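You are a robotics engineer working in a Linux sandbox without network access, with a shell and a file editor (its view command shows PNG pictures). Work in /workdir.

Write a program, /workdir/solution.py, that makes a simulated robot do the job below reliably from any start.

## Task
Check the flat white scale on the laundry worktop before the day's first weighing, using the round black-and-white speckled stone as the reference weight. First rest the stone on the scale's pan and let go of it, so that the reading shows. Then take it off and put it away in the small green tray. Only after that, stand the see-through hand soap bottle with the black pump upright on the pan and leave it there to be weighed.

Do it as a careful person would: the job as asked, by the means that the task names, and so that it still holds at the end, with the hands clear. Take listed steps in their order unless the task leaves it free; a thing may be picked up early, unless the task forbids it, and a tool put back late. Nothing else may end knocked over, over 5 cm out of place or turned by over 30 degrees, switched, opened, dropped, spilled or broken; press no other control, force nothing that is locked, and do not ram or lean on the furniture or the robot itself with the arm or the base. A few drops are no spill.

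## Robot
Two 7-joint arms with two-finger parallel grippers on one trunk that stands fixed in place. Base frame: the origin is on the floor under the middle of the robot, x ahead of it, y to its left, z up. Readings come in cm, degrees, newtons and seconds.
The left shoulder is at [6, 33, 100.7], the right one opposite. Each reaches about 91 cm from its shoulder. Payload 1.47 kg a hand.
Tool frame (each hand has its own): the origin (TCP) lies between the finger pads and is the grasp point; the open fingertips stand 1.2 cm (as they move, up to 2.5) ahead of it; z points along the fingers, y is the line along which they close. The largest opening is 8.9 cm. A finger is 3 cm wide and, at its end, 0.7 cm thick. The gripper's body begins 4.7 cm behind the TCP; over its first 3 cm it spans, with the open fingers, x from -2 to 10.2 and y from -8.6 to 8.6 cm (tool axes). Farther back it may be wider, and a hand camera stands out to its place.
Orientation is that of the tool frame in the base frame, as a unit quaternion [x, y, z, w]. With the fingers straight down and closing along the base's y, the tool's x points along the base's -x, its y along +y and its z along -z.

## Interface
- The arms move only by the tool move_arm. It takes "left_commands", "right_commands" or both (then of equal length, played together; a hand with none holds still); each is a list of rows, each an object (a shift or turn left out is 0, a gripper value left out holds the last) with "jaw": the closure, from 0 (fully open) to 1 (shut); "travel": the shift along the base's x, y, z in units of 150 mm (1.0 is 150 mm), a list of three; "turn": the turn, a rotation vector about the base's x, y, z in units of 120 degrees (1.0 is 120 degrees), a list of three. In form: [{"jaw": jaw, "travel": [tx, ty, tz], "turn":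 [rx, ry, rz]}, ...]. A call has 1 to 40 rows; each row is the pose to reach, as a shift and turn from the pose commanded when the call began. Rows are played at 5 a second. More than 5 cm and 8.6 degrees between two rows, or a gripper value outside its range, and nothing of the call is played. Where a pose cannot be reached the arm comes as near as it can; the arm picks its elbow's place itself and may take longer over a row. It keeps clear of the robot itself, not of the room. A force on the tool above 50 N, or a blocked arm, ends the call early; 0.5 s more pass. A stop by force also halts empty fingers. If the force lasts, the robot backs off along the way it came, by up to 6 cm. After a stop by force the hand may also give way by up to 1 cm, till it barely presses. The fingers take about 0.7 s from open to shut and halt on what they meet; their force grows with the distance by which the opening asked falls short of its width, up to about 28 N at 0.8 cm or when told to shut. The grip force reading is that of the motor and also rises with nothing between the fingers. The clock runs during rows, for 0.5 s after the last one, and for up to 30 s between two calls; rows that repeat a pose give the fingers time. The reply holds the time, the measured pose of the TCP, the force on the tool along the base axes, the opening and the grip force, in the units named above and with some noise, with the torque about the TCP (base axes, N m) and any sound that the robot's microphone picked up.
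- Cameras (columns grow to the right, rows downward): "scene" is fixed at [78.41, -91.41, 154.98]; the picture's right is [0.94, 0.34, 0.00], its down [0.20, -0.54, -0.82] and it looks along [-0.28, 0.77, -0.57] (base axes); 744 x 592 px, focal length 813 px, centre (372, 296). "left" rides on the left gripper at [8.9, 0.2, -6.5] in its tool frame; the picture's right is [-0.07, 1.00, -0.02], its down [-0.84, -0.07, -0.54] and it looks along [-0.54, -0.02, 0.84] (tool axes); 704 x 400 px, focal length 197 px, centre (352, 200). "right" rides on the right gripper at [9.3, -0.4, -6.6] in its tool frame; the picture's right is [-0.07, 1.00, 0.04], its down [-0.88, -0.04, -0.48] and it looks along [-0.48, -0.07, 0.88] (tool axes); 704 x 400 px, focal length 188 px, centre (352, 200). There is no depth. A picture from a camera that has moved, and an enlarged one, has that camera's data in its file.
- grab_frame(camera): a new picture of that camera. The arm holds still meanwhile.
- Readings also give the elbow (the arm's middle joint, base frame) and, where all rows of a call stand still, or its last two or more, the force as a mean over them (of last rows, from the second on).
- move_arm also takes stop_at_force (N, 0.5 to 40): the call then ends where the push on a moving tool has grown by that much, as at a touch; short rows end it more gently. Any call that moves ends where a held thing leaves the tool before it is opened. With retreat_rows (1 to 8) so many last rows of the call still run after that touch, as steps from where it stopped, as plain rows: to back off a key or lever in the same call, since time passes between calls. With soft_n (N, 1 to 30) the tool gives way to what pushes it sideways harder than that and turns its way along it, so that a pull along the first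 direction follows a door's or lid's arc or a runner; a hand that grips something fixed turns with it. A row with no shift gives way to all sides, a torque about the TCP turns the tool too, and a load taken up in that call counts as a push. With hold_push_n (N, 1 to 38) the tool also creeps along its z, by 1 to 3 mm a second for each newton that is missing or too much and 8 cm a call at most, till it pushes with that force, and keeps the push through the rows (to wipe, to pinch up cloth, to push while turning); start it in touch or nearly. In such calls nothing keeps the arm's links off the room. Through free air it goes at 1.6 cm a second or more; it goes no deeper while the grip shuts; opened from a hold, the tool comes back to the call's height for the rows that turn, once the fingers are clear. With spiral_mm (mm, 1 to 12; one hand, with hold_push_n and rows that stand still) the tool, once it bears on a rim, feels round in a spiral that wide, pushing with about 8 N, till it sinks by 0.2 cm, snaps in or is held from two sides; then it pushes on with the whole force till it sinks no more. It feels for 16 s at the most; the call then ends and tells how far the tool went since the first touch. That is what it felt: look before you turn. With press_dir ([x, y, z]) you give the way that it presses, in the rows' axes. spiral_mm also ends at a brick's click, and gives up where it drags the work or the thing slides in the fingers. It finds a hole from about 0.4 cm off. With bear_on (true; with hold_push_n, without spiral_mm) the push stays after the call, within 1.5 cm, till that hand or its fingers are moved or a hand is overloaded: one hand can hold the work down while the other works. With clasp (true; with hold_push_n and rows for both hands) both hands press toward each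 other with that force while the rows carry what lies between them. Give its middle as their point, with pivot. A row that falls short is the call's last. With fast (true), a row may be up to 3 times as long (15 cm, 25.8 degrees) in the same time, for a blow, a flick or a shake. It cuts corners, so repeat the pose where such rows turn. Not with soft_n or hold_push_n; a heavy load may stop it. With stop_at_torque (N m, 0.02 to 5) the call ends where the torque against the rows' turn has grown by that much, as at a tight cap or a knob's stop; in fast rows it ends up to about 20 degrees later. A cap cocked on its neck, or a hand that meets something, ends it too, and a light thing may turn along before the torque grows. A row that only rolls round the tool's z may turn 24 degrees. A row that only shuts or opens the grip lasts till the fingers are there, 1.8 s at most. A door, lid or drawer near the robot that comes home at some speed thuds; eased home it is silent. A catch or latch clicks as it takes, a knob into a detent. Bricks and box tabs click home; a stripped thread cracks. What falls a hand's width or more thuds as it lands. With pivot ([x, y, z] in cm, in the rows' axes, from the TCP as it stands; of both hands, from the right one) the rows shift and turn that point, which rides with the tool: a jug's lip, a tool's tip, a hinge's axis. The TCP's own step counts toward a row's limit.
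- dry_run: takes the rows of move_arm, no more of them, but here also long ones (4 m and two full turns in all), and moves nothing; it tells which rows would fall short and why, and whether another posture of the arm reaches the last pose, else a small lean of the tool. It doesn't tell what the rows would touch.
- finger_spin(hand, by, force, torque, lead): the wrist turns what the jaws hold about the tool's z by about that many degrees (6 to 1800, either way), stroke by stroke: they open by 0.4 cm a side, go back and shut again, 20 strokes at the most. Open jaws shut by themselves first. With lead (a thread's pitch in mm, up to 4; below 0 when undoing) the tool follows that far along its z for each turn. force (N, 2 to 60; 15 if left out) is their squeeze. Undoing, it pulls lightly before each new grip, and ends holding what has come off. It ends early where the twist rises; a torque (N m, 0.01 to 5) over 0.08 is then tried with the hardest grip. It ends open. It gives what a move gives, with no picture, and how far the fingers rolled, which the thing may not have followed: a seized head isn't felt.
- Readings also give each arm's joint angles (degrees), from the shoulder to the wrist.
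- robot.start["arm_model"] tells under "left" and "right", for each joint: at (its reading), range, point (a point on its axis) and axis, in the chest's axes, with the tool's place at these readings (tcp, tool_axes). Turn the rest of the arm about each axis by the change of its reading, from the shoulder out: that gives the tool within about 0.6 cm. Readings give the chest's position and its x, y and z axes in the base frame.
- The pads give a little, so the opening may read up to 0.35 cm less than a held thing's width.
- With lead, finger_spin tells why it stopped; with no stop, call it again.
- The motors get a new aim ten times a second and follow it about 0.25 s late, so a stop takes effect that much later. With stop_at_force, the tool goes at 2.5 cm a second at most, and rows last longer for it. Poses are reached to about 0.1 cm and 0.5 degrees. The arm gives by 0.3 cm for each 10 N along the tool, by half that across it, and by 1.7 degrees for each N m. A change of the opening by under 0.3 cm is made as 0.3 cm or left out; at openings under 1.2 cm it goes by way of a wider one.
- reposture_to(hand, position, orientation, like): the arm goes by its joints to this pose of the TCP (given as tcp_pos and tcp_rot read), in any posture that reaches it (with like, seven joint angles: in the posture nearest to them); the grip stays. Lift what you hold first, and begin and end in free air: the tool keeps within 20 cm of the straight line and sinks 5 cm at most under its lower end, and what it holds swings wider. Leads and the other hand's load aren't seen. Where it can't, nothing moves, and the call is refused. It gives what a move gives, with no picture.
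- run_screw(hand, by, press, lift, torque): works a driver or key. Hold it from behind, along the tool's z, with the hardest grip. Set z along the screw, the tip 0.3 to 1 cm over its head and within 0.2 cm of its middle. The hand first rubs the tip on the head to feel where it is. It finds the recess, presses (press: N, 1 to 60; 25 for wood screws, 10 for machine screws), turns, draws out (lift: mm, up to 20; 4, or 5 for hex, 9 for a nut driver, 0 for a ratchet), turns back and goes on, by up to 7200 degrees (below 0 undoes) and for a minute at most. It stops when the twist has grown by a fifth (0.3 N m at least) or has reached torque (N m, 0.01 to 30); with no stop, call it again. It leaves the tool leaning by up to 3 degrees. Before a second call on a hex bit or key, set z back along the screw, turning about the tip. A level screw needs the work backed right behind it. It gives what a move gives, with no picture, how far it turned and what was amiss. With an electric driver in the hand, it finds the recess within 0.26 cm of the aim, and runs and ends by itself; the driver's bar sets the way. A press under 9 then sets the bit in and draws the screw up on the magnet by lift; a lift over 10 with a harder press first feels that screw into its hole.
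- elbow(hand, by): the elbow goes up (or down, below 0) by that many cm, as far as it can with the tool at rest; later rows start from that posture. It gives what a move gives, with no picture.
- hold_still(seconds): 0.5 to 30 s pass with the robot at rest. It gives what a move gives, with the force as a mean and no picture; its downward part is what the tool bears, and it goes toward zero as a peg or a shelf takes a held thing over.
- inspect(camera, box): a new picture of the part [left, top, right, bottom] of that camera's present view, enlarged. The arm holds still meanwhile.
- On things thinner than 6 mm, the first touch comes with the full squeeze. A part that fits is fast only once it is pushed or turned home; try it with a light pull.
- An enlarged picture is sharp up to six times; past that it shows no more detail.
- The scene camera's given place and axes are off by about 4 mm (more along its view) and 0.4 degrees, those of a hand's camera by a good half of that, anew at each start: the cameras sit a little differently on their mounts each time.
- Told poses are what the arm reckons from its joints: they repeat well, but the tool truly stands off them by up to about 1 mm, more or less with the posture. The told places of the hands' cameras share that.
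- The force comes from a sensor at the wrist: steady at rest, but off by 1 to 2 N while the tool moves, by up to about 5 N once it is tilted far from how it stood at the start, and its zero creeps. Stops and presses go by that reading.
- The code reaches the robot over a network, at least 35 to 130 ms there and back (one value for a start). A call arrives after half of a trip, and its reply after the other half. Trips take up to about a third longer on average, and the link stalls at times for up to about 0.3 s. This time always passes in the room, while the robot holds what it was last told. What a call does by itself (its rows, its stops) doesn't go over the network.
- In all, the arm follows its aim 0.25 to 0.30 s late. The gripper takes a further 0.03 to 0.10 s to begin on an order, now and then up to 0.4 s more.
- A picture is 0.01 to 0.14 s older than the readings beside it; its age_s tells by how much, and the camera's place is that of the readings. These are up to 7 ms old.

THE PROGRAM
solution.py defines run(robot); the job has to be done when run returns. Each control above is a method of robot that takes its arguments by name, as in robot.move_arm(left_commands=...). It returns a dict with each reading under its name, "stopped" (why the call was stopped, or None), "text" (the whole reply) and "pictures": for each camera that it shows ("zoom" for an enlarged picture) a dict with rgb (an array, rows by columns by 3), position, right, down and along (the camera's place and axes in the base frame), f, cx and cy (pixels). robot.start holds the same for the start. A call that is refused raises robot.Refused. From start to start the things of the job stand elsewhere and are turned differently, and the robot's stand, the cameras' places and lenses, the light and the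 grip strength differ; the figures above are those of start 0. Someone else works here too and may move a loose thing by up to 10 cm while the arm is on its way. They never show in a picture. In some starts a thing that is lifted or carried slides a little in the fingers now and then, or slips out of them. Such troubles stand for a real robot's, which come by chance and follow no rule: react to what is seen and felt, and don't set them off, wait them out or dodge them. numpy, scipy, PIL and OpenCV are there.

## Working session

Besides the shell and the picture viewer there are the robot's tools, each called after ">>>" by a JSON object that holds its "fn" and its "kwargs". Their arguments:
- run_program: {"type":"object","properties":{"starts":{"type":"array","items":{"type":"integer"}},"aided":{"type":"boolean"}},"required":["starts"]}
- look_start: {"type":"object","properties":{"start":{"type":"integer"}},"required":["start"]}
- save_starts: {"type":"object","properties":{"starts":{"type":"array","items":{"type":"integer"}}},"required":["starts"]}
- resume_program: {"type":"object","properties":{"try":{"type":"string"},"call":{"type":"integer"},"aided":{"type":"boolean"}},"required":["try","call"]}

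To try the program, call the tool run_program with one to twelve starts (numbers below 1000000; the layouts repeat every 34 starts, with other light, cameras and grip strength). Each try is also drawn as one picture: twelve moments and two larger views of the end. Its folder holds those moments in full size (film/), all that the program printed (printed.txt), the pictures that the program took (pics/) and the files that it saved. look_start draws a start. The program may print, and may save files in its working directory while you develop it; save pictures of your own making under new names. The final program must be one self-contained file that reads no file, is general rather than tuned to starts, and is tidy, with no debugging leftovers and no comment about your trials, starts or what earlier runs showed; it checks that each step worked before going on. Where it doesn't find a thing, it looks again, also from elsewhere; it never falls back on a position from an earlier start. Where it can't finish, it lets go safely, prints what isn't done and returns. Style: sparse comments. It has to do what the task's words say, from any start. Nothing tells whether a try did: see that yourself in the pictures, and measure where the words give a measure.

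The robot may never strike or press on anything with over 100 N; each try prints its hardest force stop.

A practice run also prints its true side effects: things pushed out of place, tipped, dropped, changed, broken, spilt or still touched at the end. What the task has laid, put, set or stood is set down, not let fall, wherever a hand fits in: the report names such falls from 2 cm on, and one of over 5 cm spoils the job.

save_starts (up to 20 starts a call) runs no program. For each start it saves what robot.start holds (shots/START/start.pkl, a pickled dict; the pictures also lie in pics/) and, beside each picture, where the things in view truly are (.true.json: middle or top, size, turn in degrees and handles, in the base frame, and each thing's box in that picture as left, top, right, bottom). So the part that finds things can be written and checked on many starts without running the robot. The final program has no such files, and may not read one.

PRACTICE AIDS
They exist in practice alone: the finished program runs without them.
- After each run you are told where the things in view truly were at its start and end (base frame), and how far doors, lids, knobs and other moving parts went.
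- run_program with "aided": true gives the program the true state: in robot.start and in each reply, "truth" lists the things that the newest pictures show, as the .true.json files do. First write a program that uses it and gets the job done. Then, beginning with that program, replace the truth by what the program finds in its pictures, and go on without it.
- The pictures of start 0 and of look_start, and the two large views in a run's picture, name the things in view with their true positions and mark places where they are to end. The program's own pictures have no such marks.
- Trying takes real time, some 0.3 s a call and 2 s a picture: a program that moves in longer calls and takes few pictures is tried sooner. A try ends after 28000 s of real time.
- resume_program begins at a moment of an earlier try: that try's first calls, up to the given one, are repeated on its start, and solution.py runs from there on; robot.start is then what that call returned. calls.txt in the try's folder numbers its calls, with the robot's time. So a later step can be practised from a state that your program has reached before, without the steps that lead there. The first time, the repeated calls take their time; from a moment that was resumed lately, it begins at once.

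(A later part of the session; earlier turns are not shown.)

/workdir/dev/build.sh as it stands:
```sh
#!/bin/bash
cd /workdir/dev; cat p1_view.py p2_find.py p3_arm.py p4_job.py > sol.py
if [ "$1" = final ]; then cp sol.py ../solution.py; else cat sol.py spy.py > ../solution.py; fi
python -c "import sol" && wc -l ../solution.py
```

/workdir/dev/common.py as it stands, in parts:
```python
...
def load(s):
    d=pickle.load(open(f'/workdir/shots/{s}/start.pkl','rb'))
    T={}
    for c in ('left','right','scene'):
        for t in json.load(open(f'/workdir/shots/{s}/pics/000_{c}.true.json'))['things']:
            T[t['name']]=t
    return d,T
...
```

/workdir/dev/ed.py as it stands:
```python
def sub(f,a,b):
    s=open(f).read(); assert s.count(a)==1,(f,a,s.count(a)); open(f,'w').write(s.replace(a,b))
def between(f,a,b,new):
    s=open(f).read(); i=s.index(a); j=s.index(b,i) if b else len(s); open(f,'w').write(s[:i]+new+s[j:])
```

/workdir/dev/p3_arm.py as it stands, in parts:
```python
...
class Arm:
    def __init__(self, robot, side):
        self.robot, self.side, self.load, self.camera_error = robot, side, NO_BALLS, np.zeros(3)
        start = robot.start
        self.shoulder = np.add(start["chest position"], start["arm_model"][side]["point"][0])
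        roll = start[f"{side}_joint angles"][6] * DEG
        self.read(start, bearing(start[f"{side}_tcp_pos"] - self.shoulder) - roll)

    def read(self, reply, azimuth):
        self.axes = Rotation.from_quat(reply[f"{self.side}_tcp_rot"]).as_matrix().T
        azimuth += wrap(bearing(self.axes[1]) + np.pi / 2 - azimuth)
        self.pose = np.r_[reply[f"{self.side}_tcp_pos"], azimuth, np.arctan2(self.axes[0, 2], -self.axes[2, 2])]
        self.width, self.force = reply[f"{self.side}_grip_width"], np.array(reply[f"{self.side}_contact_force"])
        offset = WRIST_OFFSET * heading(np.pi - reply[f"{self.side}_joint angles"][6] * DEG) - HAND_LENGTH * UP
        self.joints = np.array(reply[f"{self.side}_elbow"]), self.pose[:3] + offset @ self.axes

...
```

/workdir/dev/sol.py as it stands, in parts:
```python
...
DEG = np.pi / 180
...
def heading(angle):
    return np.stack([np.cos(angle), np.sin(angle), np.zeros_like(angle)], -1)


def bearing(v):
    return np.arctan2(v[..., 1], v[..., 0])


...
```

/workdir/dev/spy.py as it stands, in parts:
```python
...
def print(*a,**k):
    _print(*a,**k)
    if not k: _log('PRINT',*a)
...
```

```bash
cd /workdir/dev; cat p4_job.py; cat spy.py
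```

```text
# ---------------------------------------------------------------- the job

STEPS = [("stone", "scale"), ("stone", "tray"), ("bottle", "scale")]
ATTEMPTS = 10
LEEWAY = {"scale": (3.5, 3.5), "tray": (3.8, 2.0)}
FINDERS = {"scale": (find_scale, 0.4), "tray": (find_tray, 0.45), "bottle": (find_bottle, 0.3), "stone": (find_stone, 0.5)}
SHAPES = {
    "stone": balls(ring(STONE_RADIUS - STONE_WAIST, STONE_WAIST, 6), STONE_WAIST),
    "bottle": np.vstack([balls(ring(2.2, 1.0, 8), 1.0), lattice(0, 0, [4, 8, 12], 3.3), [(0, 0, 18.5, 2.0)],
                         balls(ring(NOZZLE_LENGTH - 1, 19.8, 10), 1.0)]),
}

# `height` is the grip's above the thing's foot; `tilt` and `retreat` (ahead, left, up) hold where it is set down.
Hold = namedtuple("Hold", "height tilt retreat load")
Held = namedtuple("Held", "name hold width empty pose")
Grasps = namedtuple("Grasps", "poses widths costs approach hold")


def hold_of(name, height, tilt):
    axes = tool_axes(np.array([0, 0, 0, 0, tilt]))
    load = balls((SHAPES[name][:, :3] - height * UP) @ axes.T, SHAPES[name][:, 3])
    return Hold(height, tilt, np.array([0, 0, 7] if name == "stone" else [-9, 0, 2.5]), load)


def stone_grasps(rim):
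    """Grips across the stone's waist, with the fingertips just off the ground."""
    azimuths = np.arange(36) * 10 * DEG
    across = heading(azimuths + np.pi / 2)
    extent = (rim - rim.mean(0)) @ across.T
    widths, middles = np.ptp(extent, axis=0), rim.mean(0) + across * (extent.max(0) + extent.min(0))[:, None] / 2
    along = (rim - rim.mean(0)) @ heading(azimuths).T
    middles += heading(azimuths) * (along.max(0) + along.min(0))[:, None] / 2
    for tilt in np.array([0, 10, 20, 30, 40, 48, 56]) * DEG:
        height = 0.15 + finger_tip(widths.min()) * np.cos(tilt) + 1.5 * np.sin(tilt)
        poses = np.c_[middles + (height - STONE_WAIST) * UP, azimuths, np.full(36, tilt)]
        costs = 3 * tilt + 2 * tilt ** 2 + 5 * (widths - widths.min()) + 10 * (widths - widths.min()) ** 2
        yield Grasps(poses, widths, costs, 7 * UP, hold_of("stone", height, tilt))


def bottle_grasps(pose):
    """Grips that keep the hand and its camera clear of the pump, and from under the nozzle."""
    width = 2.1 * BOTTLE_RADIUS
    if pose[4]:
        for height, tilt in ((12.4, 66 * DEG), (12.4, 78 * DEG), (12.4, 90 * DEG), (8.0, 90 * DEG)):
            poses = lattice(*placed(pose, [[height, 0, 3.1]])[0], pose[3], tilt - np.pi / 2)
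            yield Grasps(poses, [width], 2 * tilt, 9 * UP, hold_of("bottle", height, tilt))
        return
    for tilt in np.array([52, 57, 62, 67]) * DEG:
        poses = lattice(*pose[:3] + 12.4 * UP, np.arange(36) * 10 * DEG, tilt)
        costs = 50 * (tilt - 61 * DEG) ** 2 + 3 * ramp(np.cos(poses[:, 3] - pose[3]), 0.1, -0.9)
        approach = 10 * np.array([-np.sin(tilt), 0, np.cos(tilt)])
        yield Grasps(poses, np.full(36, width), costs, approach, hold_of("bottle", 12.4, tilt))


class Job:
    def __init__(self, robot):
        self.robot, self.arms, self.arm = robot, [Arm(robot, "left"), Arm(robot, "right")], None
        self.scene_error, self.held, self.way_out, self.surveyed = np.zeros(3), None, None, False
        self.failed, self.levels, self.sightings = [], [], []
        views = {name: View(pic, self.robot_balls()) for name, pic in robot.start["pictures"].items()}
        self.room = Room(find_edge(views.values(), USUAL_LEVEL))
        for name in FINDERS:
            self.find(name, [views["scene"]], self.room.spots(np.zeros(3), 120, 2.0))

    def robot_balls(self):
        return np.vstack([arm.silhouette() for arm in self.arms])

    def scene_view(self):
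        return View(self.robot.grab_frame(camera="scene")["pictures"]["scene"], self.robot_balls(), self.scene_error)

    def hand_view(self):
        self.arm.settle()
        pic = self.robot.grab_frame(camera=self.arm.side)["pictures"][self.arm.side]
        return View(pic, self.robot_balls(), self.arm.camera_error @ self.arm.axes)

    def close_up(self, point, radius):
        self.arm.settle()
        pic = self.robot.start["pictures"][self.arm.side]
        mounted = Rotation.from_quat(self.robot.start[f"{self.arm.side}_tcp_rot"])
        at_start = mounted.apply(self.arm.axes @ (point - self.arm.pose[:3])) + self.robot.start[f"{self.arm.side}_tcp_pos"]
        size = np.array(pic["rgb"].shape[1::-1])
        half = size * min(pic["f"] * radius / norm(at_start - pic["position"]) / size[1], 0.49)
        centre = np.clip(Picture(pic).pixel(at_start), half + 1, size - half - 1)
        zoom = self.robot.inspect(camera=self.arm.side, box=np.r_[centre - half, centre + half].astype(int).tolist())
        return Picture(zoom["pictures"]["zoom"], self.robot_balls(), self.arm.camera_error @ self.arm.axes)

    def find(self, name, views, spots, doubt=0.0):
        """Note where the thing is; its last place gives way only to a clearly better one."""
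        room, (finder, needed) = self.room, FINDERS[name]
        spots = room.grounded(spots) if name in SHAPES else spots
        score, pose = finder(views, spots)
        if score >= needed + doubt and name in room.things and norm((pose - room.things[name])[:2]) > 1.5:
            kept = finder(views, spots[[norm(spots - room.things[name][:3]).argmin()]])
            score, pose = kept if kept[0] > max(score - 0.15, needed) else (score, pose)
        if score >= needed + doubt:
            room.things[name] = pose
        return score >= needed + doubt

    def track(self, name, view, tolerance=0.0, doubt=0.0):
        """How far the thing is from where it was last seen; None if it doesn't show near there."""
        before = self.room.things[name]
        if not self.find(name, [view], self.room.spots(before, 14, 1.0), doubt):
            return None
        shift = norm((self.room.things[name] - before)[:2])
        if shift < tolerance:
            self.room.things[name] = before
        return shift * (shift >= tolerance)

    def refresh(self, view, but):
        """Follow the other things, with the scene camera where the hand's view misses them."""
        shifts, scene = {}, cache(self.scene_view)
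        for name in (name for name in FINDERS if name != but):
            shifts[name] = self.track(name, view, 1.5, 0.15)
            if shifts[name] is None:
                shifts[name] = self.track(name, scene(), 3.0, 0.2)
        return shifts

    def travel(self, goal):
        path = self.arm.route(goal, self.room.solids(self.held and self.held.name), self.room.grounded)
        if not self.arm.reaches(path):
            raise Setback("the way is out of the arm's reach")
        if not self.held:
            self.arm.follow(path)
        elif self.arm.follow(path, 1.0, touch=2.5):
            raise Setback(f"the {self.held.name} met something")

    def engage(self, arm):
        """Park the other arm, and turn this one's camera away from the robot."""
        idle, high = next(other for other in self.arms if other is not arm), self.room.worktop[2] + 30
        outward = np.sign(idle.shoulder[1]) * 30 * DEG
        parked = np.r_[idle.shoulder + 27 * heading(outward) + 21 * UP, outward, 0]
        if self.arm:
            self.travel(parked)
        else:
            parked[3] += idle.pose[3] - bearing(idle.pose[:3] - idle.shoulder)
            with suppress(Setback):
                idle.follow([shifted(idle.pose, up=max(high - idle.pose[2], 0)), parked])
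        self.arm, self.surveyed = arm, False
        raised = shifted(arm.pose, up=max(high - 1 - arm.pose[2], 0))
        with suppress(Setback):
            arm.follow([raised, np.r_[raised[:3], bearing(raised[:3] - arm.shoulder), 0]])

    def nearest_arm(self, places):
        return min(self.arms, key=lambda arm: np.median([norm(place[:3] - arm.shoulder) for place in places]))

    def look_at(self, point, distance, tilt, azimuth=None):
        """Bring the point into the part of the hand's picture that the fingers leave free."""
        radial = bearing(point - self.arm.shoulder)
        azimuth = self.arm.pose[3] if azimuth is None else radial + wrap(azimuth - radial)
        options = lattice(np.arange(-8, 9) * 15 * DEG, np.arange(-1, 3) * 10 * DEG, np.arange(-1, 2) * 10 * DEG, [0.9, 1, 1.15])
        poses = np.c_[np.zeros((len(options), 3)), options[:, :2] + [radial, tilt]]
        sight = tool_axes(poses - np.outer(options[:, 2] + 20 * DEG, [0, 0, 0, 0, 1]))[:, 2]
        poses[:, :3] = point - distance * options[:, 3:] * sight - CAMERA @ tool_axes(poses)
        cost, excess = self.arm.risk(poses, self.room.solids())
        cost += 1.5 * (poses[:, 3] - azimuth) ** 2 + 20 * ((options[:, 1] - options[:, 2]) ** 2 + options[:, 2] ** 2)
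        cost += 40 * (options[:, 3] - 1) ** 2
        for _ in range(8):
            best = cost.argmin()
            if excess[best] == 0 and self.arm.reaches([poses[best]]):
                return self.travel(poses[best])
            cost += 10 * ramp(norm(poses[:, 3:] - poses[best, 3:]), 0.4, 0)
        raise Setback("no place to look from")

    def survey(self, margin=12):
        """Look along the worktop for its height, the things of the job and what stands in the way."""
        room = self.room
        laterals = [relative(room.worktop, place)[1] for place in room.things.values() or [self.arm.shoulder]]
        own = relative(room.worktop, self.arm.shoulder)[1]
        low, high = np.clip([min(laterals) - margin, max(laterals) + margin], own - 90, own + 90)
        points = placed(room.worktop, lattice(25, np.linspace(low, high, max(4, int((high - low) / 22) + 1)), 0))
        if norm(points[-1] - self.arm.pose[:3]) < norm(points[0] - self.arm.pose[:3]):
            points = points[::-1]
        shots = []
        for point in points:
            with suppress(Setback):
                self.look_at(point, 45, 48 * DEG, room.worktop[3])
                shots.append((self.hand_view(), self.arm.pose[:3], self.arm.axes))
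        if len(shots) < 2:
            raise Setback("no view of the worktop")
        error = camera_error(shots, self.arm.width)
        self.arm.camera_error = self.arm.camera_error + error
        for view, _, axes in shots:
            view.pos += error @ axes
        views, scene = [shot[0] for shot in shots], self.scene_view()

        lateral = (low + high) / 2
        self.levels.append(find_level(views, room.worktop, lateral))
        room.worktop = find_edge(views + [scene], np.median(self.levels))
        self.scene_error += scene_error(scene, views, room.worktop, lateral)
        spots = room.spots(points.mean(0), (high - low) / 2 + 30, 2.0)
        found = [name for name in FINDERS if self.find(name, views, spots)]
        self.map_obstacles(views, lateral)
        return found

    def map_obstacles(self, views, lateral):
        room = self.room
        spots = placed(room.worktop, lattice(np.arange(20, 48, 0.6), lateral + np.arange(-80, 80, 0.6), 0))
        self.sightings += find_dispensers(views, spots, room.worktop[3])
        room.dispensers = []
        for score, pose in sorted(self.sightings, key=lambda sighting: -sighting[0]):
            if score > 0.48 and all(norm((pose - other)[:2]) > 13 for other in room.dispensers):
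                room.dispensers.append(pose)
        grid = placed(room.worktop, lattice(np.arange(3, 53, 0.5), lateral + np.arange(-60, 60, 0.5), 0))
        free = room.grounded(grid)[:, 2] == room.worktop[2]
        for part in (part for name in room.things for part in room.shape(name)):
            free &= gap(balls(grid[:, None], 0), *part) > 1.5
        room.clutter = [solid(pose, (*-half, -5), (*half, top + 1 if top < 12 else 25), half.min() / 2)
                        for pose, half, top in find_clutter(views, grid.reshape(100, -1, 3), free.reshape(100, -1))]

    def search(self, names):
        for margin in (12, 25, 50):
            found = self.survey(margin)
            names = [name for name in names if name not in found]
            if not names:
                return
        raise Setback(f"the {names[0]} is not to be seen")

    def locate(self, name):
        """See the thing from close by, wherever it has got to."""
        for _ in range(4):
            pose = self.room.things[name]
            try:
                if name == "stone":
                    self.look_at(pose[:3], 21, 20 * DEG)
                elif self.room.lying(name):
                    self.look_at(placed(pose, [[10, 0, 0]])[0], 28, 25 * DEG)
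                else:
                    self.look_at(pose[:3] + 10 * UP, 29, 58 * DEG)
            except Setback:
                if self.nearest_arm([pose]) is not self.arm:
                    self.engage(self.nearest_arm([pose]))
                raise
            view = self.hand_view()
            self.refresh(view, name)
            shift = self.track(name, view)
            if shift is None and not self.track(name, self.scene_view(), 3.0):
                self.search([name])
            elif shift is not None and shift < 3:
                return
        raise Setback(f"the {name} doesn't show clearly")

    def measure_stone(self):
        pose, middle, pictures = self.room.things["stone"], self.arm.pose, []
        for left in (-2.5, 2.5):
            self.arm.follow([shifted(middle, left=left)])
            pictures.append(self.close_up(pose[:3], 8.5))
        sharpness, rim = stone_outline(*pictures, pose)
        if sharpness < 0.35:
            raise Setback("the stone's outline is unclear")
        self.room.things["stone"] = np.r_[(rim.max(0) + rim.min(0))[:2] / 2, pose[2:]]
        return rim

    def rate(self, arm, poses, way, solids):
        """The cost of working at these poses and of the straight way in and out."""
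        steps = np.stack([shifted(poses, *way * share) for share in (0, 0.3, 0.65, 1)])
        cost, excess = arm.risk(steps, solids)
        cost = (cost[0] + cost.mean(0)) / 2 + 1000 * (excess.max(0) > 0.8)
        for pose in self.failed:
            cost += 20 * ramp(norm((poses - pose) * [1, 1, 1, 12, 12]), 6, 1)
        return cost

    def placements(self, arm, hold, seat, solids):
        poses = lattice(*seat + hold.height * UP, bearing(seat - arm.shoulder) + np.arange(-12, 13) * 10 * DEG, hold.tilt)
        return poses, self.rate(arm, poses, hold.retreat, solids)

    def choose_grasp(self, name, families, seat):
        solids = self.room.solids(name)
        for _ in range(8):
            options = []
            for arm, grasps in product(self.arms, families):
                poses, radial = grasps.poses.copy(), bearing(grasps.poses[0, :3] - arm.shoulder)
                poses[:, 3] = radial + wrap(poses[:, 3] - radial)
                ends, end_costs = self.placements(arm, grasps.hold, seat, solids)
                costs = grasps.costs + self.rate(arm, poses, grasps.approach, solids) + 15 * (arm is not self.arm)
                costs = costs[:, None] + end_costs + 0.5 * np.abs(poses[:, 3:4] - ends[:, 3])
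                i, k = np.unravel_index(costs.argmin(), costs.shape)
                options.append((-costs[i, k], arm, grasps, poses[i], grasps.widths[i], ends[k]))
            merit, arm, grasps, pose, width, end = strongest(options)
            if merit < -1000:
                break
            if arm is not self.arm:
                self.engage(arm)
                raise Setback(f"the {name} is better reached by the {arm.side} arm")
            way = [shifted(pose, *grasps.approach), pose]
            if arm.reaches(way + [shifted(pose, up=4), shifted(end, up=3), end, shifted(end, *grasps.hold.retreat)]):
                return grasps, pose, width
            self.failed.append(end if arm.reaches(way) else pose)
        raise Setback(f"no safe grasp of the {name}")

    def feel_ground(self, width):
        """Touch down with the open fingers, then rise by as much as they lengthen in closing."""
        arm = self.arm
        arm.follow([shifted(arm.pose, up=-1.8)], 0.1, 2.5)
        arm.follow([shifted(arm.pose, up=0.15 + (finger_tip(width) - finger_tip(OPEN)) * np.cos(arm.pose[4]))])

    def pick(self, name, target):
        room, arm = self.room, self.arm
        families = stone_grasps(self.measure_stone()) if name == "stone" else bottle_grasps(room.things[name])
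        place = room.things[name]
        grasps, pose, width = self.choose_grasp(name, list(families), room.seat(target))
        self.travel(shifted(pose, *grasps.approach))
        self.way_out = grasps.approach
        for share, step, touch in ((0.6, 1.5, None), (0, 0.5, 5)):
            shift = self.track(name, self.hand_view(), 1.8 * (name == "stone"))
            if shift is None or shift >= 1.8:
                raise Setback(f"the {name} is no longer where it was")
            aim = shifted(pose, *grasps.approach * share) + np.r_[(room.things[name] - place)[:2], 0, 0, 0]
            if arm.follow([aim], step, touch) and norm((arm.pose - aim)[:3]) > 0.5:
                self.failed.append(pose)
                raise Setback(f"the hand met something on its way to the {name}")
        if name == "stone":
            self.feel_ground(width + 0.3)
        empty = arm.force[2]
        arm.grip(0)
        if abs(arm.width - width) > 1.1:
            raise Setback(f"the fingers missed the {name}")
        arm.load, self.held = grasps.hold.load, Held(name, grasps.hold, arm.width, empty, arm.pose)
        arm.follow([shifted(arm.pose, up=1.5)], 0.5)
        if empty - arm.force[2] < 1.5 or arm.width < self.held.width - 0.4:
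            raise Setback(f"the {name} isn't held firmly")

    def carry(self, seat):
        """Bring what is held to just above the seat, and give the pose at which it will touch."""
        name, hold = self.held[:2]
        for _ in range(6):
            poses, costs = self.placements(self.arm, hold, seat, self.room.solids(name))
            pose = poses[np.argmin(costs + 0.5 * np.abs(poses[:, 3] - self.arm.pose[3]))]
            try:
                self.travel(shifted(pose, up=self.room.worktop[2] + SCALE_HEIGHT + CARRY_HEIGHT - seat[2]))
                return pose
            except Setback:
                if not self.holding():
                    raise Setback(f"the {name} slipped from the fingers") from None
                self.failed.append(pose)
        raise Setback(f"no way to carry the {name}")

    def holding(self):
        """Whether the fingers still bear the thing; tilting the hand shifts the force reading."""
        arm, held = self.arm, self.held
        arm.settle()
        return (held and arm.width > held.width - 1.5
                and arm.force[2] < held.empty - 1 + 2 * abs(arm.pose[4] - held.pose[4]))

    def set_down(self, pose):
        arm = self.arm
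        for force in (3.5, 5):
            arm.follow([shifted(pose, up=-1.5)], 0.25, force)
            if arm.pose[2] < pose[2] + 0.5 or not self.holding():
                break
        self.let_go()

    def let_go(self):
        arm, held = self.arm, self.held
        if held:
            self.room.things[held.name] = np.r_[self.room.grounded(arm.pose[:3]), 0 * self.room.things[held.name][3:]]
            self.way_out = held.hold.retreat if abs(arm.pose[4] - held.hold.tilt) < 0.5 else 9 * UP
        arm.grip(min(held.width + 1.1, OPEN) if held and held.name == "stone" else OPEN)
        way, arm.load, self.held, self.way_out = self.way_out, NO_BALLS, None, None
        if way is not None:
            arm.follow([shifted(arm.pose, *way)], 1.2)
            arm.grip(OPEN)

    def put(self, name, target):
        self.refresh(self.hand_view(), name)
        for _ in range(3):
            pose = self.carry(self.room.seat(target))
            if not self.holding():
                raise Setback(f"the {name} slipped from the fingers")
            if not self.refresh(self.hand_view(), name)[target]:
                break
        self.set_down(pose)

    def free_hand(self):
        """Put back what is still held, and back away."""
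        with suppress(Setback, self.robot.Refused):
            if self.holding() and (self.room.lying(self.held.name) or norm(self.arm.pose - self.held.pose) > 2):
                self.carry(self.room.grounded(self.held.pose[:3]))
        with suppress(Setback, self.robot.Refused):
            if self.holding():
                self.set_down(np.r_[self.room.grounded(self.arm.pose[:3]) + self.held.hold.height * UP, self.arm.pose[3:]])
            else:
                self.let_go()

    def rests_on(self, name, target):
        offset = relative(np.r_[self.room.seat(target), self.room.things[target][3]], self.room.things[name])
        return (np.abs(offset[:2]) < LEEWAY[target]).all() and not self.room.lying(name)

    def await_reading(self):
        scale = self.room.things["scale"]
        display = placed(scale, [DISPLAY])[0]
        for turn in (0, 0.6, -0.6):
            self.look_at(display, 32, 40 * DEG, scale[3] + turn)
            self.robot.hold_still(seconds=2)
            if shows_weight(self.close_up(display, 5), scale):
                return
        print("The scale's display could not be read.")

    def transfer(self, name, target):
        self.surveyed &= name != "bottle"
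        for _ in range(ATTEMPTS):
            try:
                if not self.surveyed:
                    self.search(list(FINDERS))
                    self.surveyed = True
                self.locate(name)
                if self.rests_on(name, target):
                    return self.await_reading() if target == "scale" else None
                self.pick(name, target)
                self.put(name, target)
            except (Setback, self.robot.Refused) as setback:
                print(f"Trying again: {setback}.")
                self.free_hand()
        raise Setback("too many setbacks")


def run(robot):
    job, steps = Job(robot), list(STEPS)
    try:
        job.engage(job.nearest_arm([*job.room.things.values()] or [job.room.worktop]))
        for _ in range(len(STEPS) + 2):
            job.transfer(*steps[0])
            steps = steps[1:] or [step for step in STEPS[1:] if not job.rests_on(*step)]
            if not steps:
                return print("Done.")
    except (Setback, robot.Refused) as setback:
        print(f"Giving up: {setback}.")
    print("Not done:", ", ".join(f"{name} to the {target}" for name, target in steps))


# ======== dev only
import pickle as _pk, time as _tm, traceback as _tb
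np.set_printoptions(precision=1,suppress=True,linewidth=200)
_N=dict(scale='bench scale',tray='trinket tray',stone='massage stone',bottle='hand soap bottle')
_T={}; _L=[]; _ALL={}; _LOG=open('log.txt','w'); _S=dict(t=0); _J=[]
def _log(*a): print('%5.1f'%_S['t'],*a,file=_LOG,flush=True)
def _deg(p): return np.r_[p[:3],np.degrees(p[3:])]
def _note(r):
    for t in r.get('truth',[]):
        o=_T.get(t['name']); _T[t['name']]=t; _ALL[(t['name'],tuple(np.round(np.array(t.get('centre',t.get('top')))/3)))]=t
        if o and t['name'] in _N.values() and (norm(np.subtract(o['centre'],t['centre']))>.15 or abs(o['tilt']-t['tilt'])>1): _log('   TRUE',t['name'],t['centre'],t['yaw'],t['tilt'],t['foot_top_z'])
class _Spy:
    def __init__(s,r): s._r=r; s.start=r.start; s.Refused=r.Refused; _note(r.start)
    def __getattr__(s,n):
        def f(**k):
            r=getattr(s._r,n)(**k); _S['t']=r.get('time',_S['t']); _note(r)
            side='left' if 'left_commands' in k else 'right'
            if n=='move_arm': _log('move',side[0],len(k[side+'_commands']),np.array(r[side+'_tcp_pos']),'F',r[side+'_contact_force'],'w',r[side+'_grip_width'],'q',np.array(r[side+'_joint angles']).astype(int),(r['stopped'] or '')[:110])
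            if n=='dry_run' and 'short' in r['text']: _log('dry',r['text'][:200])
            return r
        return f
_pi=Picture.__init__
def _pinit(s,pic,robot_balls=NO_BALLS,error=0.0):
    _pi(s,pic,robot_balls,error)
    if len(robot_balls):
        s.id=len(_L); _L.append(dict(pic=pic,balls=robot_balls,pos=s.pos,T=dict(_T),by=[f.name for f in _tb.extract_stack()[-5:-1]]))
Picture.__init__=_pinit
_F=[]
def _wrapf(name,f):
    def g(views,spots,*a):
        v,p=f(views,spots,*a); t=_T.get(_N[name]); _F.append((name,[w.id for w in views],spots,a,v,p))
        _log('find',name,a,[w.id for w in views],'%.2f'%v,_deg(p),'err %s'%np.round(p[:3]-[*t['centre'][:2],t['foot_top_z'][0]],2).tolist() if t else ''); return v,p
    return g
for _k,(_f,*_n) in list(FINDERS.items()): FINDERS[_k]=(_wrapf(_k,_f),*_n)
_so=stone_outline
def stone_outline(a,b,p):
    v,rim=_so(a,b,p); t=_T.get(_N['stone']); w=np.ptp(rim@heading(np.arange(18)*10*DEG).T,axis=0); c=(rim.max(0)+rim.min(0))/2; _F.append(('rim',[a.id,b.id],p,(),v,rim))
    _log('outline %.2f w %.2f %.2f'%(v,w.min(),w.max()),c,np.round(c-t['centre'],2).tolist() if t else ''); return v,rim
_ji=Job.__init__
def _jinit(s,r): _J.append(s); _ji(s,r)
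Job.__init__=_jinit
_rt=Arm.route
def _route(s,goal,*a):
    _log('route',_deg(s.pose),'->',_deg(goal)); return _rt(s,goal,*a)
Arm.route=_route
_cg=Job.choose_grasp
def _choose(s,*a):
    g,p,w=_cg(s,*a); _log('GRASP',_deg(p),'w %.2f h %.2f'%(w,g.hold.height),'rate',s.rate(s.arm,p[None],g.approach,s.room.solids(a[0]))); return g,p,w
Job.choose_grasp=_choose
_print=print
def print(*a,**k):
    _print(*a,**k)
    if not k: _log('PRINT',*a)
_run=run
def run(robot):
    try: _run(_Spy(robot))
    finally:
        room=vars(_J[0].room) if _J and hasattr(_J[0],'room') else None
        _pk.dump(dict(L=_L,F=_F,truth=list(_ALL.values()),room=room),open('spy.pkl','wb')); _log('cpu',_tm.process_time())
```

```bash
cd /workdir/dev; cat lg.sh sm.py rp.py t_re.py; ls ../runs | tail -12; head -c 3000 ../runs/023*18*/log.txt
```

```text
#!/bin/bash
# lg.sh start from to [exclude]
awk -v a=$2 -v b=$3 '$1>=a && $1<=b' $(ls -d /workdir/runs/*_start$1 | tail -1)/log.txt | grep -Ev "${4:-XXXX}" | sed 's/  */ /g; s/\[ /[/g; s/() //; s/, /,/g' | cut -c1-${5:-200}
import sys,glob,re,os,numpy as np
pat=sys.argv[1] if len(sys.argv)>1 else sorted(glob.glob('/workdir/runs/*'))[-1].split('/')[-1][:3]
for d in sorted(glob.glob(f'/workdir/runs/{pat}*'),key=lambda d:int(d.split('start')[-1])):
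    L=open(d+'/log.txt').read().splitlines(); out=[]
    for l in L:
        t=l[6:]; t=re.sub(r'\s+',' ',t)
        if t.startswith('outline'): out.append('o'+t[8:12]+t[t.rindex('['):].replace(' ',''))
        if t.startswith('GRASP'): v=re.findall(r'-?[\d.]+',t); out.append('G(az%.0f t%.0f r%s)'%(float(v[3]),float(v[4]),v[-1]))
        if t.startswith('dry'): out.append('dry')
        if t.startswith('PRINT'): out.append('@'+l[:5].strip()+' '+t[6:].replace('Trying again: ','')[:60])
    print(d.split('start')[-1],L[-1][:5].strip()+'s',' '.join(out))
from common import *; import sys,time
from sol import *
np.set_printoptions(precision=1,suppress=True,linewidth=200)
N=dict(scale='bench scale',tray='trinket tray',stone='massage stone',bottle='hand soap bottle')
def runs(pat='*'): return sorted(os.path.dirname(f) for f in glob.glob(f'/workdir/runs/{pat}/spy.pkl'))
def spy(d):
    if isinstance(d,int): d=runs(f'*_start{d}')[-1]
    return pickle.load(open(d+'/spy.pkl','rb'))
def view(o,i,cls=None):
    l=o['L'][i]; return (cls or View)(l['pic'],l['balls'],l['pos']-l['pic']['position'])
def shown(v):
    im=v.rgb.astype(np.uint8).copy(); e=cv2.Canny(v.hidden.astype(np.uint8)*255,50,100)>0; im[e]=(255,0,0); return im
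def survey_ids(o):
    out=[]
    for f in o['F']:
        if f[0]=='scale' and len(f[1])>=3 and f[1] not in out: out.append(f[1])
    return out
if __name__=='__main__':
    o=spy(int(sys.argv[1])); ids=list(map(int,sys.argv[2:]))
    sheet([cv2.resize(im,None,fx=400/im.shape[0],fy=400/im.shape[0],interpolation=cv2.INTER_AREA) for im in [shown(view(o,i,Picture)) for i in ids]],2,'a.png',.8)
def crop(v,centre,rad,pts=(),size=330,img=None):
    c=v.pixel(np.array(centre,float)); h=v.f*rad/((np.array(centre)-v.pos)@v.axes[2]); k=size/(2*h)
    M=np.array([[k,0,size/2-k*c[0]],[0,k,size/2-k*c[1]]])
    src=np.uint8(255*(v.rgb/255)**.7) if img is None else np.dstack([np.uint8(np.nan_to_num(img)*255)]*3)
    im=cv2.warpAffine(src,M,(size,size),flags=cv2.INTER_CUBIC)
    for P,col in pts:
        for u in v.pixel(P): cv2.circle(im,tuple(int(round(x)) for x in M@[*u,1]),1,col,-1)
    return im
def tpose(o,i,name):
    t=o['L'][i]['T'][N[name]]; return np.r_[t['centre'][:2],t['foot_top_z'][0],t['yaw']*DEG]
# t_re.py thing pattern... : rerun logged finds
from rp import *
name=sys.argv[1]; R={}
for d in sum([runs(p+'*') for p in sys.argv[2:]],[]):
    o=spy(d); C={}; s=int(d.split('start')[-1]); last=None
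    for n,ids,spots,a,v0,p0 in [(f[0],j,*f[2:]) for f in o['F'] for j in ([f[1][:1],f[1][1:]] if len(f[1])==2 else [f[1]])]:
        if n!=name or a: continue
        l=o['L'][ids[0]]; ctx=[b for b in l['by'] if b in ('survey','locate','pick','put','approach')]; ctx=(ctx[-1] if ctx else 'start')+('S' if l['pic']['f']>400 else '')
        t=o['L'][ids[-1]]['T'].get(N[name])
        if not t or t['tilt']>3: continue
        V=[view(o,i) for i in ids]; v,p=FINDERS[name][0](V,spots); e=(p[:3]-t['centre'])*(1-UP)
        if ctx[:4] in('pick','appr') and last==ids[0]-1: ctx+='near'
        last=ids[0]; fw=unit(np.cross(UP,V[0].axes[0]))
        R.setdefault(ctx,[]).append((s,ids[0],v,e@fw,np.cross(fw,e)[2],p[2]-t['foot_top_z'][0]))
np.set_printoptions(precision=2)
for k,r in R.items():
    r=np.array(r); ok=r[:,2]>=FINDERS[name][1]; E=np.hypot(r[:,3],r[:,4])
    print(k,len(r),'score',np.percentile(r[:,2],[0,10,50]),'low',(~ok).sum(),'fw %.2f±%.2f lat %.2f±%.2f'%(r[ok,3].mean(),r[ok,3].std(),r[ok,4].mean(),r[ok,4].std()),'worst',[(int(x[0]),int(x[1]),round(float(x[2]),2),round(float(e),1)) for x,e in sorted(zip(r[ok],E[ok]),key=lambda z:-z[1])[:3]],'lowest',[(int(x[0]),int(x[1])) for x in r[np.argsort(r[:,2])[:3]]])
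022_start11
022_start12
022_start5
022_start8
022_start9
023_start13
023_start14
023_start15
023_start16
023_start17
023_start18
023_start39
  0.0 find scale () [0] 0.87 [36.  75.5 90.  79.6] err [-1.48, -0.57, -0.5]
  0.0 find tray () [0] 1.00 [50.8 97.4 90.  93.4] err [35.42, 19.59, -0.5]
  0.0 find bottle () [0] 0.91 [ 58.2  77.7  90.  156.    0. ] err [-0.85, -0.44, -0.5]
  0.0 find stone () [0] 0.83 [-2.1 64.2 90.   0. ] err [-0.72, -0.06, -0.5]
  6.6 move r 22 [ 29.3 -46.5 121.8] F [0.1, -0.5, -0.3] w 8.87 q [  21  -38  -26  102  -16  112 -100] 
 11.4 move l 40 [ 18.6  70.8 118.9] F [0.2, 0.1, 0.0] w 8.87 q [-175  -47   53   88   42  117  175] 
 11.4 dry left hand would fall short: row 1, 2, 3, 4, 5 (row 1: joint 1, 7 at its end (1 is at the shoulder); short by 8.4 cm and 30.0 degrees; another posture of the arm reaches the last pose)
 11.4 dry left hand would fall short: row 1, 2, 3, 4 (row 1: joint 1, 7 at its end (1 is at the shoulder); short by 12.3 cm and 30.0 degrees; another posture of the arm reaches the last pose)
 11.4 dry left hand would fall short: row 1, 2, 3, 4, 5, 6 (row 1: joint 1, 7 at its end (1 is at the shoulder); short by 2.0 cm and 34.0 degrees; another posture of the arm reaches the last pose)
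 11.4 dry left hand would fall short: row 1, 2, 3, 4, 5 (row 1: joint 1, 7 at its end (1 is at the shoulder); short by 9.6 cm and 29.0 degrees; another posture of the arm reaches the last pose)
 11.4 dry left hand would fall short: row 1, 2, 3, 4, 5 (row 1: joint 1, 7 at its end (1 is at the shoulder); short by 7.9 cm and 34.0 degrees; another posture of the arm reaches the last pose)
 11.4 dry left hand would fall short: row 1, 2, 3, 4, 5, 6 (row 1: joint 1, 7 at its end (1 is at the shoulder); short by 2.2 cm and 33.0 degrees; another posture of the arm reaches the last pose)
 11.4 dry left hand would fall short: row 1, 2, 3, 4, 5 (row 1: joint 1, 7 at its end (1 is at the shoulder); short by 7.1 cm and 33.0 degrees; another posture of the arm reaches the last pose)
 11.4 dry left hand would fall short: row 1, 2, 3, 4 (row 1: joint 1, 7 at its end (1 is at the shoulder); short by 10.6 cm and 33.0 degrees; another posture of the arm reaches the last pose)
 11.4 dry left hand would fall short: row 1, 2, 3, 4, 5, 6 (row 1: joint 1, 7 at its end (1 is at the shoulder); short by 2.6 cm and 34.0 degrees; another posture of the arm reaches the last pose)
 11.4 dry left hand would fall short: row 1, 2, 3, 4 (row 1: joint 1, 7 at its end (1 is at the shoulder); short by 6.0 cm and 29.0 degrees; another posture of the arm reaches the last pose)
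 11.4 dry left hand would fall short: row 1, 2, 3, 4, 5, 6 (row 1: joint 1, 7 at its end (1 is at the shoulder); short by 2.1 cm and 33.0 degrees; another posture of the arm reaches the last pose)
 11.4 dry left hand would fall short: row 1, 2, 3, 4, 5, 6, 7 (row 1: joint 1, 7 at its end (1 is at the shoulder); short by 2.7 cm and 32.0 degrees; another posture of the arm reaches the last pose)
 11.4 dry left hand would fall short: row 1, 2, 3, 4, 5, 6 (row 1: joint 1, 7 at its end (1 is at the shoulder); short by 3.2 cm and 32.0 degre
```

```bash
cd /workdir/dev; cat common.py | head -30; cat > t_q.py <<'E'
from rp import *
for s in range(34):
    S=pickle.load(open(f'/workdir/shots/{s}/start.pkl','rb'))
    print(s,*[(np.array(S[h+'_tcp_pos']).astype(int).tolist(),np.array(S[h+'_joint angles']).astype(int).tolist()) for h in('left','right')])
print(S['arm_model']['left'])
for s in (18,52,86):
    S=pickle.load(open(f'/workdir/shots/{s}/start.pkl','rb'));print(S['left_joint angles'],S['left_tcp_pos'],S['left_tcp_rot'],S['left_elbow'])
E
python t_q.py | sed 's/, /,/g'
```

```text
import pickle, json, numpy as np, cv2, glob, os
def load(s):
    d=pickle.load(open(f'/workdir/shots/{s}/start.pkl','rb'))
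    T={}
    for c in ('left','right','scene'):
        for t in json.load(open(f'/workdir/shots/{s}/pics/000_{c}.true.json'))['things']:
            T[t['name']]=t
    return d,T
def sheet(ims,cols,path,scale=1):
    h=max(i.shape[0] for i in ims); w=max(i.shape[1] for i in ims)
    rows=(len(ims)+cols-1)//cols
    S=np.zeros((rows*h,cols*w,3),np.uint8)
    for k,i in enumerate(ims):
        if i.ndim==2: i=np.dstack([i]*3)
        S[k//cols*h:k//cols*h+i.shape[0],k%cols*w:k%cols*w+i.shape[1]]=i
    if scale!=1: S=cv2.resize(S,None,fx=scale,fy=scale,interpolation=cv2.INTER_AREA if scale<1 else cv2.INTER_CUBIC)
    cv2.imwrite(path,S[...,::-1])
def tri(pics,uvs):
    A=np.zeros((3,3)); b=np.zeros(3)
    for c,(u,v) in zip(pics,uvs):
        r=c['along']+c['right']*(u-c['cx'])/c['f']+c['down']*(v-c['cy'])/c['f']; r/=np.linalg.norm(r)
        M=np.eye(3)-np.outer(r,r); A+=M; b+=M@c['position']
    return np.linalg.solve(A,b)
def surveys():
    out={}
    for f in sorted(glob.glob('/workdir/runs/*/survey.pkl')):
        o=pickle.load(open(f,'rb')); o['P']={k:p for k,p,_ in o['pics']}; o['R']={k:r for k,p,r in o['pics']}
        o['T']={t['name']:t for t in o['truth']}; o['z']=o['T']['massage stone']['foot_top_z'][0]
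        out[int(f.split('start')[-1].split('/')[0])]=o
    return out
0 ([32,0,120],[39,-5,10,83,1,102,-129]) ([36,-39,119],[-55,-31,26,103,14,105,151])
1 ([31,-2,118],[47,-3,6,84,0,98,-126]) ([29,-44,117],[-56,-38,17,113,10,104,139])
2 ([31,2,121],[40,-8,7,84,1,104,-131]) ([30,-34,124],[-64,-42,25,98,19,119,144])
3 ([41,51,121],[-49,-8,18,84,2,104,150]) ([32,-22,121],[69,-34,-25,100,-15,110,-137])
4 ([31,-4,114],[53,-2,2,89,0,92,-124]) ([29,-42,116],[-60,-42,20,115,13,104,137])
5 ([37,10,123],[34,-8,0,80,0,107,-144]) ([35,-16,116],[65,-27,-25,107,-11,97,-138])
6 ([37,10,116],[52,-15,-13,99,-3,95,-141]) ([36,-13,115],[59,-20,-20,104,-6,94,-140])
7 ([38,8,118],[36,-10,0,92,0,98,-143]) ([34,-19,116],[64,-32,-24,110,-13,99,-138])
8 ([32,0,119],[46,-5,5,83,0,101,-128]) ([30,-43,115],[-61,-40,21,116,13,101,138])
9 ([31,-2,120],[46,-1,6,79,0,101,-126]) ([32,-44,113],[-61,-39,22,119,14,96,138])
10 ([31,4,117],[43,-15,3,98,0,96,-133]) ([28,-26,121],[66,-44,-22,106,-16,114,-137])
11 ([32,-1,120],[46,-3,6,81,0,101,-127]) ([35,-53,115],[-53,-21,14,106,5,94,140])
12 ([32,0,120],[46,-4,5,82,0,102,-128]) ([28,-27,118],[65,-48,-22,114,-17,111,-136])
13 ([31,-5,118],[50,0,6,80,0,98,-123]) ([18,-71,115],[-66,-12,-4,98,0,93,109])
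14 ([32,46,124],[-70,-28,25,92,12,113,137]) ([31,-23,121],[71,-38,-25,102,-17,112,-135])
15 ([31,-1,119],[46,-4,6,84,0,99,-127]) ([18,-71,116],[-69,-12,-2,96,0,95,108])
16 ([31,-2,113],[47,-6,5,95,0,90,-126]) ([35,-40,123],[-54,-28,24,94,12,110,151])
17 ([37,11,118],[58,-16,-18,96,-5,98,-140]) ([31,-22,124],[68,-33,-24,95,-14,114,-138])
18 ([18,70,117],[-69,-11,-1,95,0,96,108]) ([31,4,118],[52,0,3,81,0,98,-124])
19 ([33,42,120],[73,-53,-36,98,-34,123,-151]) ([37,-43,115],[-56,-30,25,110,12,97,147])
20 ([31,0,122],[38,-2,12,77,0,105,-128]) ([40,-48,121],[-60,-15,28,90,7,103,149])
21 ([31,-6,114],[54,0,2,86,0,93,-122]) ([36,-50,113],[-59,-26,21,112,9,92,140])
22 ([33,42,116],[-63,-37,26,111,16,102,141]) ([28,-27,118],[65,-48,-22,113,-17,111,-136])
23 ([31,-4,114],[50,-2,5,90,0,92,-124]) ([37,-40,115],[-55,-31,27,109,14,98,150])
24 ([38,-6,111],[46,8,4,82,0,89,-129]) ([26,-40,121],[-61,-43,17,107,13,114,136])
25 ([32,-1,122],[46,-1,6,75,0,106,-127]) ([31,-46,115],[-62,-37,21,115,12,99,136])
26 ([29,25,119],[60,-42,-20,110,-14,109,-140]) ([31,0,120],[47,-4,4,81,0,102,-128])
27 ([31,-2,117],[47,-3,5,87,0,96,-126]) ([31,-44,116],[-61,-38,21,114,13,102,138])
28 ([46,39,113],[-80,-25,54,101,20,93,152]) ([39,-2,115],[36,-2,5,89,0,93,-137])
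29 ([38,-5,121],[46,18,5,50,-1,111,-129]) ([31,-46,120],[-63,-32,20,104,11,106,137])
30 ([41,49,117],[-80,-18,42,95,12,98,142]) ([38,4,112],[45,6,4,83,0,90,-130])
31 ([40,53,114],[-52,-13,17,101,4,92,144]) ([33,-19,122],[69,-28,-26,96,-13,109,-138])
32 ([31,-2,115],[49,-4,4,91,0,93,-126]) ([39,-48,118],[-62,-18,28,96,8,99,146])
33 ([39,1,115],[33,-2,9,88,0,93,-136]) ([28,-27,121],[65,-45,-21,107,-17,114,-137])
{'at': [33.36,-2.03,9.84,88.93,0.36,93.1,-136.84],'range': [[-175.0,175.0],[-116.0,118.0],[-175.0,175.0],[-3.0,181.0],[-175.0,175.0],[-95.0,178.0],[-175.0,175.0]],'point': [[6.0,33.0,0.0],[6.0,33.0,0.0],[5.13,33.57,29.28],[8.96,29.98,29.47],[33.55,6.81,39.04],[33.55,6.81,39.04],[39.08,1.61,29.34]],'axis': [[0.0,0.0,-1.0],[0.5499,0.8352,0.0],[0.0296,-0.0195,-0.9994],[0.6844,0.7291,0.0061],[-0.7278,0.6837,-0.0537],[0.6847,0.7288,-0.0002],[0.0005,-0.0002,1.0]],'slides': [False,False,False,False,False,False,False],'tcp': [39.08,1.62,14.36],'tool_axes': [[-1.0,0.0008,0.0005],[0.0008,1.0,0.0002],[-0.0005,0.0002,-1.0]]}
[-69.3,-11.7,-1.8,95.6,-0.5,96.1,108.7] [18.73,70.97,117.05] [0.001,1.0,0.0,-0.001] [5.6,32.32,130.49]
[-77.4,-23.9,-7.0,91.1,-3.0,112.7,95.0] [6.59,62.29,125.24] [0.0,1.0,-0.001,0.0] [3.82,26.2,129.58]
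[-68.8,-10.7,-2.4,92.0,-0.4,98.6,108.8] [18.66,71.0,118.67] [0.0,1.0,0.001,0.0] [5.68,32.79,130.49]
```

```bash
cd /workdir/dev; cat > /tmp/e.py <<'E'
from ed import *
sub('p3_arm.py','''        start = robot.start
        self.shoulder = np.add(start["chest position"], start["arm_model"][side]["point"][0])
        roll = start[f"{side}_joint angles"][6] * DEG
        self.read(start, bearing(start[f"{side}_tcp_pos"] - self.shoulder) - roll)
''','''        start = robot.start
        self.shoulder = np.add(start["chest position"], start["arm_model"][side]["point"][0])
        self.read(start, bearing(start[f"{side}_tcp_pos"] - self.shoulder) + self.roll(start))

    def roll(self, reply):
        """The last joint's angle; the two arms count it in opposite senses."""
        return np.sign(self.shoulder[1]) * reply[f"{self.side}_joint angles"][6] * DEG
''')
sub('p3_arm.py','''heading(np.pi - reply[f"{self.side}_joint angles"][6] * DEG)''','''heading(np.pi + self.roll(reply))''')
E
PYTHONPATH=. python /tmp/e.py; ./build.sh
cat > t_q.py <<'E'
from rp import *
class R: pass
for s in (0,3,14,18,19,28):
    r=R(); r.start=S=pickle.load(open(f'/workdir/shots/{s}/start.pkl','rb'))
    for h in('left','right'):
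        a=Arm(r,h); print(s,h,round(np.degrees(a.pose[3]-bearing(a.pose[:3]-a.shoulder))),S[h+'_joint angles'][6],a.joints[1]-np.add(S['chest position'],S['arm_model'][h]['point'][5]))
E
python t_q.py; for s in 39 16 13 14; do echo == $s; grep -h "find stone" ../runs/023_start$s/log.txt | sed 's/  */ /g; s/find stone () //' | awk '{print}' | head -24 | cut -c1-90 | sed 's/\[[^][]*\] err//' | tr '\n' ';'; echo; done
```

```text
1159 ../solution.py
0 left -129 -129.5 [-0.  0.  0.]
0 right -168 151.1 [-0. -0.  0.]
3 left 153 150.1 [-0.  0.  0.]
3 right 157 -137.5 [0. 0. 0.]
14 left 153 137.1 [-0.  0.  0.]
14 right 160 -135.5 [0. 0. 0.]
18 left 108 108.7 [ 0.1 -0.1  0. ]
18 right 125 -124.6 [ 0. -0.  0.]
19 left -198 -151.4 [ 0. -0.  0.]
19 right -162 147.4 [-0.  0.  0.]
28 left 171 152.6 [ 0. -0.  0.]
28 right 137 -137.3 [-0. -0.  0.]
== 39
 0.0 [0] 0.83  [-0.56, -0.32, -0.3]; 32.7 [3, 4, 5, 6] 0.83  [-0.13, -0.57, 0.05]; 40.3 [8] 0.71  [-0.35, 0.05, 0.05]; 51.8 [12] 0.77  [-0.1, 0.43, 0.05]; 54.1 [13] 0.66  [-0.35, -0.2, 0.05]; 92.4 [18] 0.50  [-0.07, 0.44, 0.05]; 92.4 [20] 0.87  [0.2, 1.19, 0.05];112.4 [21, 22, 23, 24] 0.83  [-0.19, 0.02, 0.05];122.3 [26] 0.48  [0.04, 0.52, 0.05];122.3 [28] 0.87  [-0.66, 1.09, 0.05];142.5 [29, 30, 31, 32] 0.83  [-0.13, -0.1, 0.05];152.9 [34] 0.41  [0.04, 0.59, 0.05];152.9 [36] 0.86  [0.32, 1.43, 0.05];152.9 [36] 0.86  [0.31, 1.4, 0.05];173.9 [37, 38, 39, 40] 0.84  [-0.13, -0.1, 0.05];183.7 [42] 0.50  [0.11, 0.46, 0.05];195.7 [45] 0.45  [0.11, 0.59, 0.05];195.7 [47] 0.93  [0.21, 1.21, 0.05];217.3 [48, 49, 50, 51] 0.83  [-0.25, -0.1, 0.05];228.1 [53] 0.49  [0.17, 0.52, 0.05];228.1 [55] 0.87  [0.34, 1.4, 0.05];228.1 [55] 0.87  [0.31, 1.4, 0.05];248.7 [56, 57, 58, 59] 0.84  [-0.13, -0.04, 0.05];259.0 [61] 0.44  [0.11, 0.46, 0.05];
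== 16
 0.0 [0] 0.57  [-0.14, -0.92, 0.7]; 34.8 [3, 4, 5, 6] 0.66  [-0.25, -0.09, 0.05]; 47.9 [8] 0.73  [0.0, 0.66, 0.05]; 58.5 [12] 0.60  [0.07, -0.12, 0.05]; 61.0 [13] 0.52  [-0.43, -0.4, 0.05];100.8 [18] 0.26  [0.01, 0.25, 0.05];100.8 [20] 0.88  [0.26, 0.25, 0.05];123.8 [21, 22, 23, 24] 0.91  [0.01, 0.57, 0.03];132.5 [26] 0.32  [0.13, 0.5, 0.03];132.5 [28] 0.87  [0.44, 0.44, 0.03];155.8 [29, 30, 31, 32] 0.91  [-0.12, 0.5, 0.03];164.5 [34] 0.35  [-0.12, 0.32, 0.03];164.5 [36] 0.89  [0.54, 0.45, 0.03];187.8 [37, 38, 39, 40] 0.90  [0.01, 0.5, 0.01];196.5 [42] 0.29  [0.38, 0.38, 0.01];196.5 [44] 0.84  [0.57, 0.44, 0.01];220.6 [45, 46, 47, 48] 0.92  [-0.06, 0.44, 0.01];233.2 [50] 0.31  [0.01, 0.44, 0.01];233.2 [52] 0.86  [0.32, 0.13, 0.01];257.1 [53, 54, 55, 56] 0.91  [-0.06, 0.57, 0.01];266.3 [58] 0.34  [0.19, 0.5, 0.01];266.3 [60] 0.85  [0.57, 0.44, 0.01];290.3 [61, 62, 63, 64] 0.91  [0.07, 0.5, 0.01];299.1 [66] 0.29  [0.26, 0.5, 0.01];
== 13
 0.0 [0] 0.86  [1.88, 2.34, 0.9]; 37.9 [3, 4, 5, 6, 7] 0.79  [0.47, 0.87, 0.05]; 37.9 [3, 4, 5, 6, 7] 0.79  [0.41, 0.93, 0.05]; 49.8 [9] 0.73  [0.13, 0.69, 0.05]; 60.2 [13] 0.60  [0.15, 0.1, 0.05]; 62.7 [14] 0.59  [-1.25, 0.35, 0.05]; 99.5 [19] 0.53  [0.59, 0.57, 0.05];113.9 [22] 0.38  [0.6, 0.66, 0.05];113.9 [24] 0.13  [2.34, 4.36, 0.05];141.8 [25, 26, 27, 28, 29] 0.87  [0.03, 0.91, 0.1];152.7 [31] 0.51  [0.07, 0.6, 0.1];164.1 [35] 0.41  [0.53, -0.65, 0.1];175.4 [36] 0.51  [-0.22, 0.41, 0.1];185.7 [40] 0.50  [0.16, 0.54, 0.1];197.2 [41] 0.52  [0.66, 0.64, 0.1];207.2 [45] 0.54  [0.16, 0.6, 0.1];209.6 [46] 0.43  [0.0, 0.51, 0.1];221.3 [47] 0.50  [0.66, 0.57, 0.1];231.3 [51] 0.51  [0.1, 0.47, 0.1];233.7 [52] 0.44  [0.32, 0.51, 0.1];245.2 [53] 0.48  [0.16, 0.64, 0.1];245.2 [55] 0.98  [0.2, 1.23, 0.1];273.9 [56, 57, 58, 59, 60] 0.87  [0.1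, 0.91, 0.1];284.7 [62] 0.50  [0.1, 0.47, 0.1];
== 14
 0.0 [0] 0.77  [0.5, -0.64, -0.7]; 30.6 [3, 4, 5, 6, 7] 0.79  [0.36, 0.28, -0.1]; 38.2 [9] 0.77  [-0.18, -0.2, -0.1]; 46.4 [13] 0.67  [0.01, 0.46, -0.1]; 48.5 [14] 0.48  [-0.61, 0.15, -0.1]; 58.1 [15] 0.72  [0.14, 0.74, -0.1]; 66.2 [19] 0.69  [0.07, 0.52, -0.1]; 68.3 [20] 0.47  [-0.49, 0.59, -0.1]; 77.9 [21] 0.73  [0.14, 0.68, -0.1]; 86.2 [25] 0.69  [-0.05, 0.46, -0.1]; 88.4 [26] 0.51  [-0.55, 0.59, -0.1];131.4 [31] 0.61  [0.03, 0.49, -0.1];142.8 [34] 0.63  [0.09, 0.49, -0.1];151.5 [38] 0.55  [-0.72, 0.46, -0.1];153.6 [39] 0.48  [0.28, 0.3, -0.1];163.2 [40] 0.62  [-0.03, 0.43, -0.1];171.3 [44] 0.56  [-0.72, 0.52, -0.1];173.5 [45] 0.47  [0.28, 0.3, -0.1];183.2 [46] 0.63  [-0.03, 0.43, -0.1];191.0 [50] 0.56  [-0.72, 0.46, -0.1];193.2 [51] 0.48  [0.34, 0.3, -0.1];203.1 [52] 0.65  [0.03, 0.49, -0.1];212.1 [56] 0.58  [0.53, 0.34, -0.1];214.2 [57] 0.48  [0.34, 0.3, -0.1];
```

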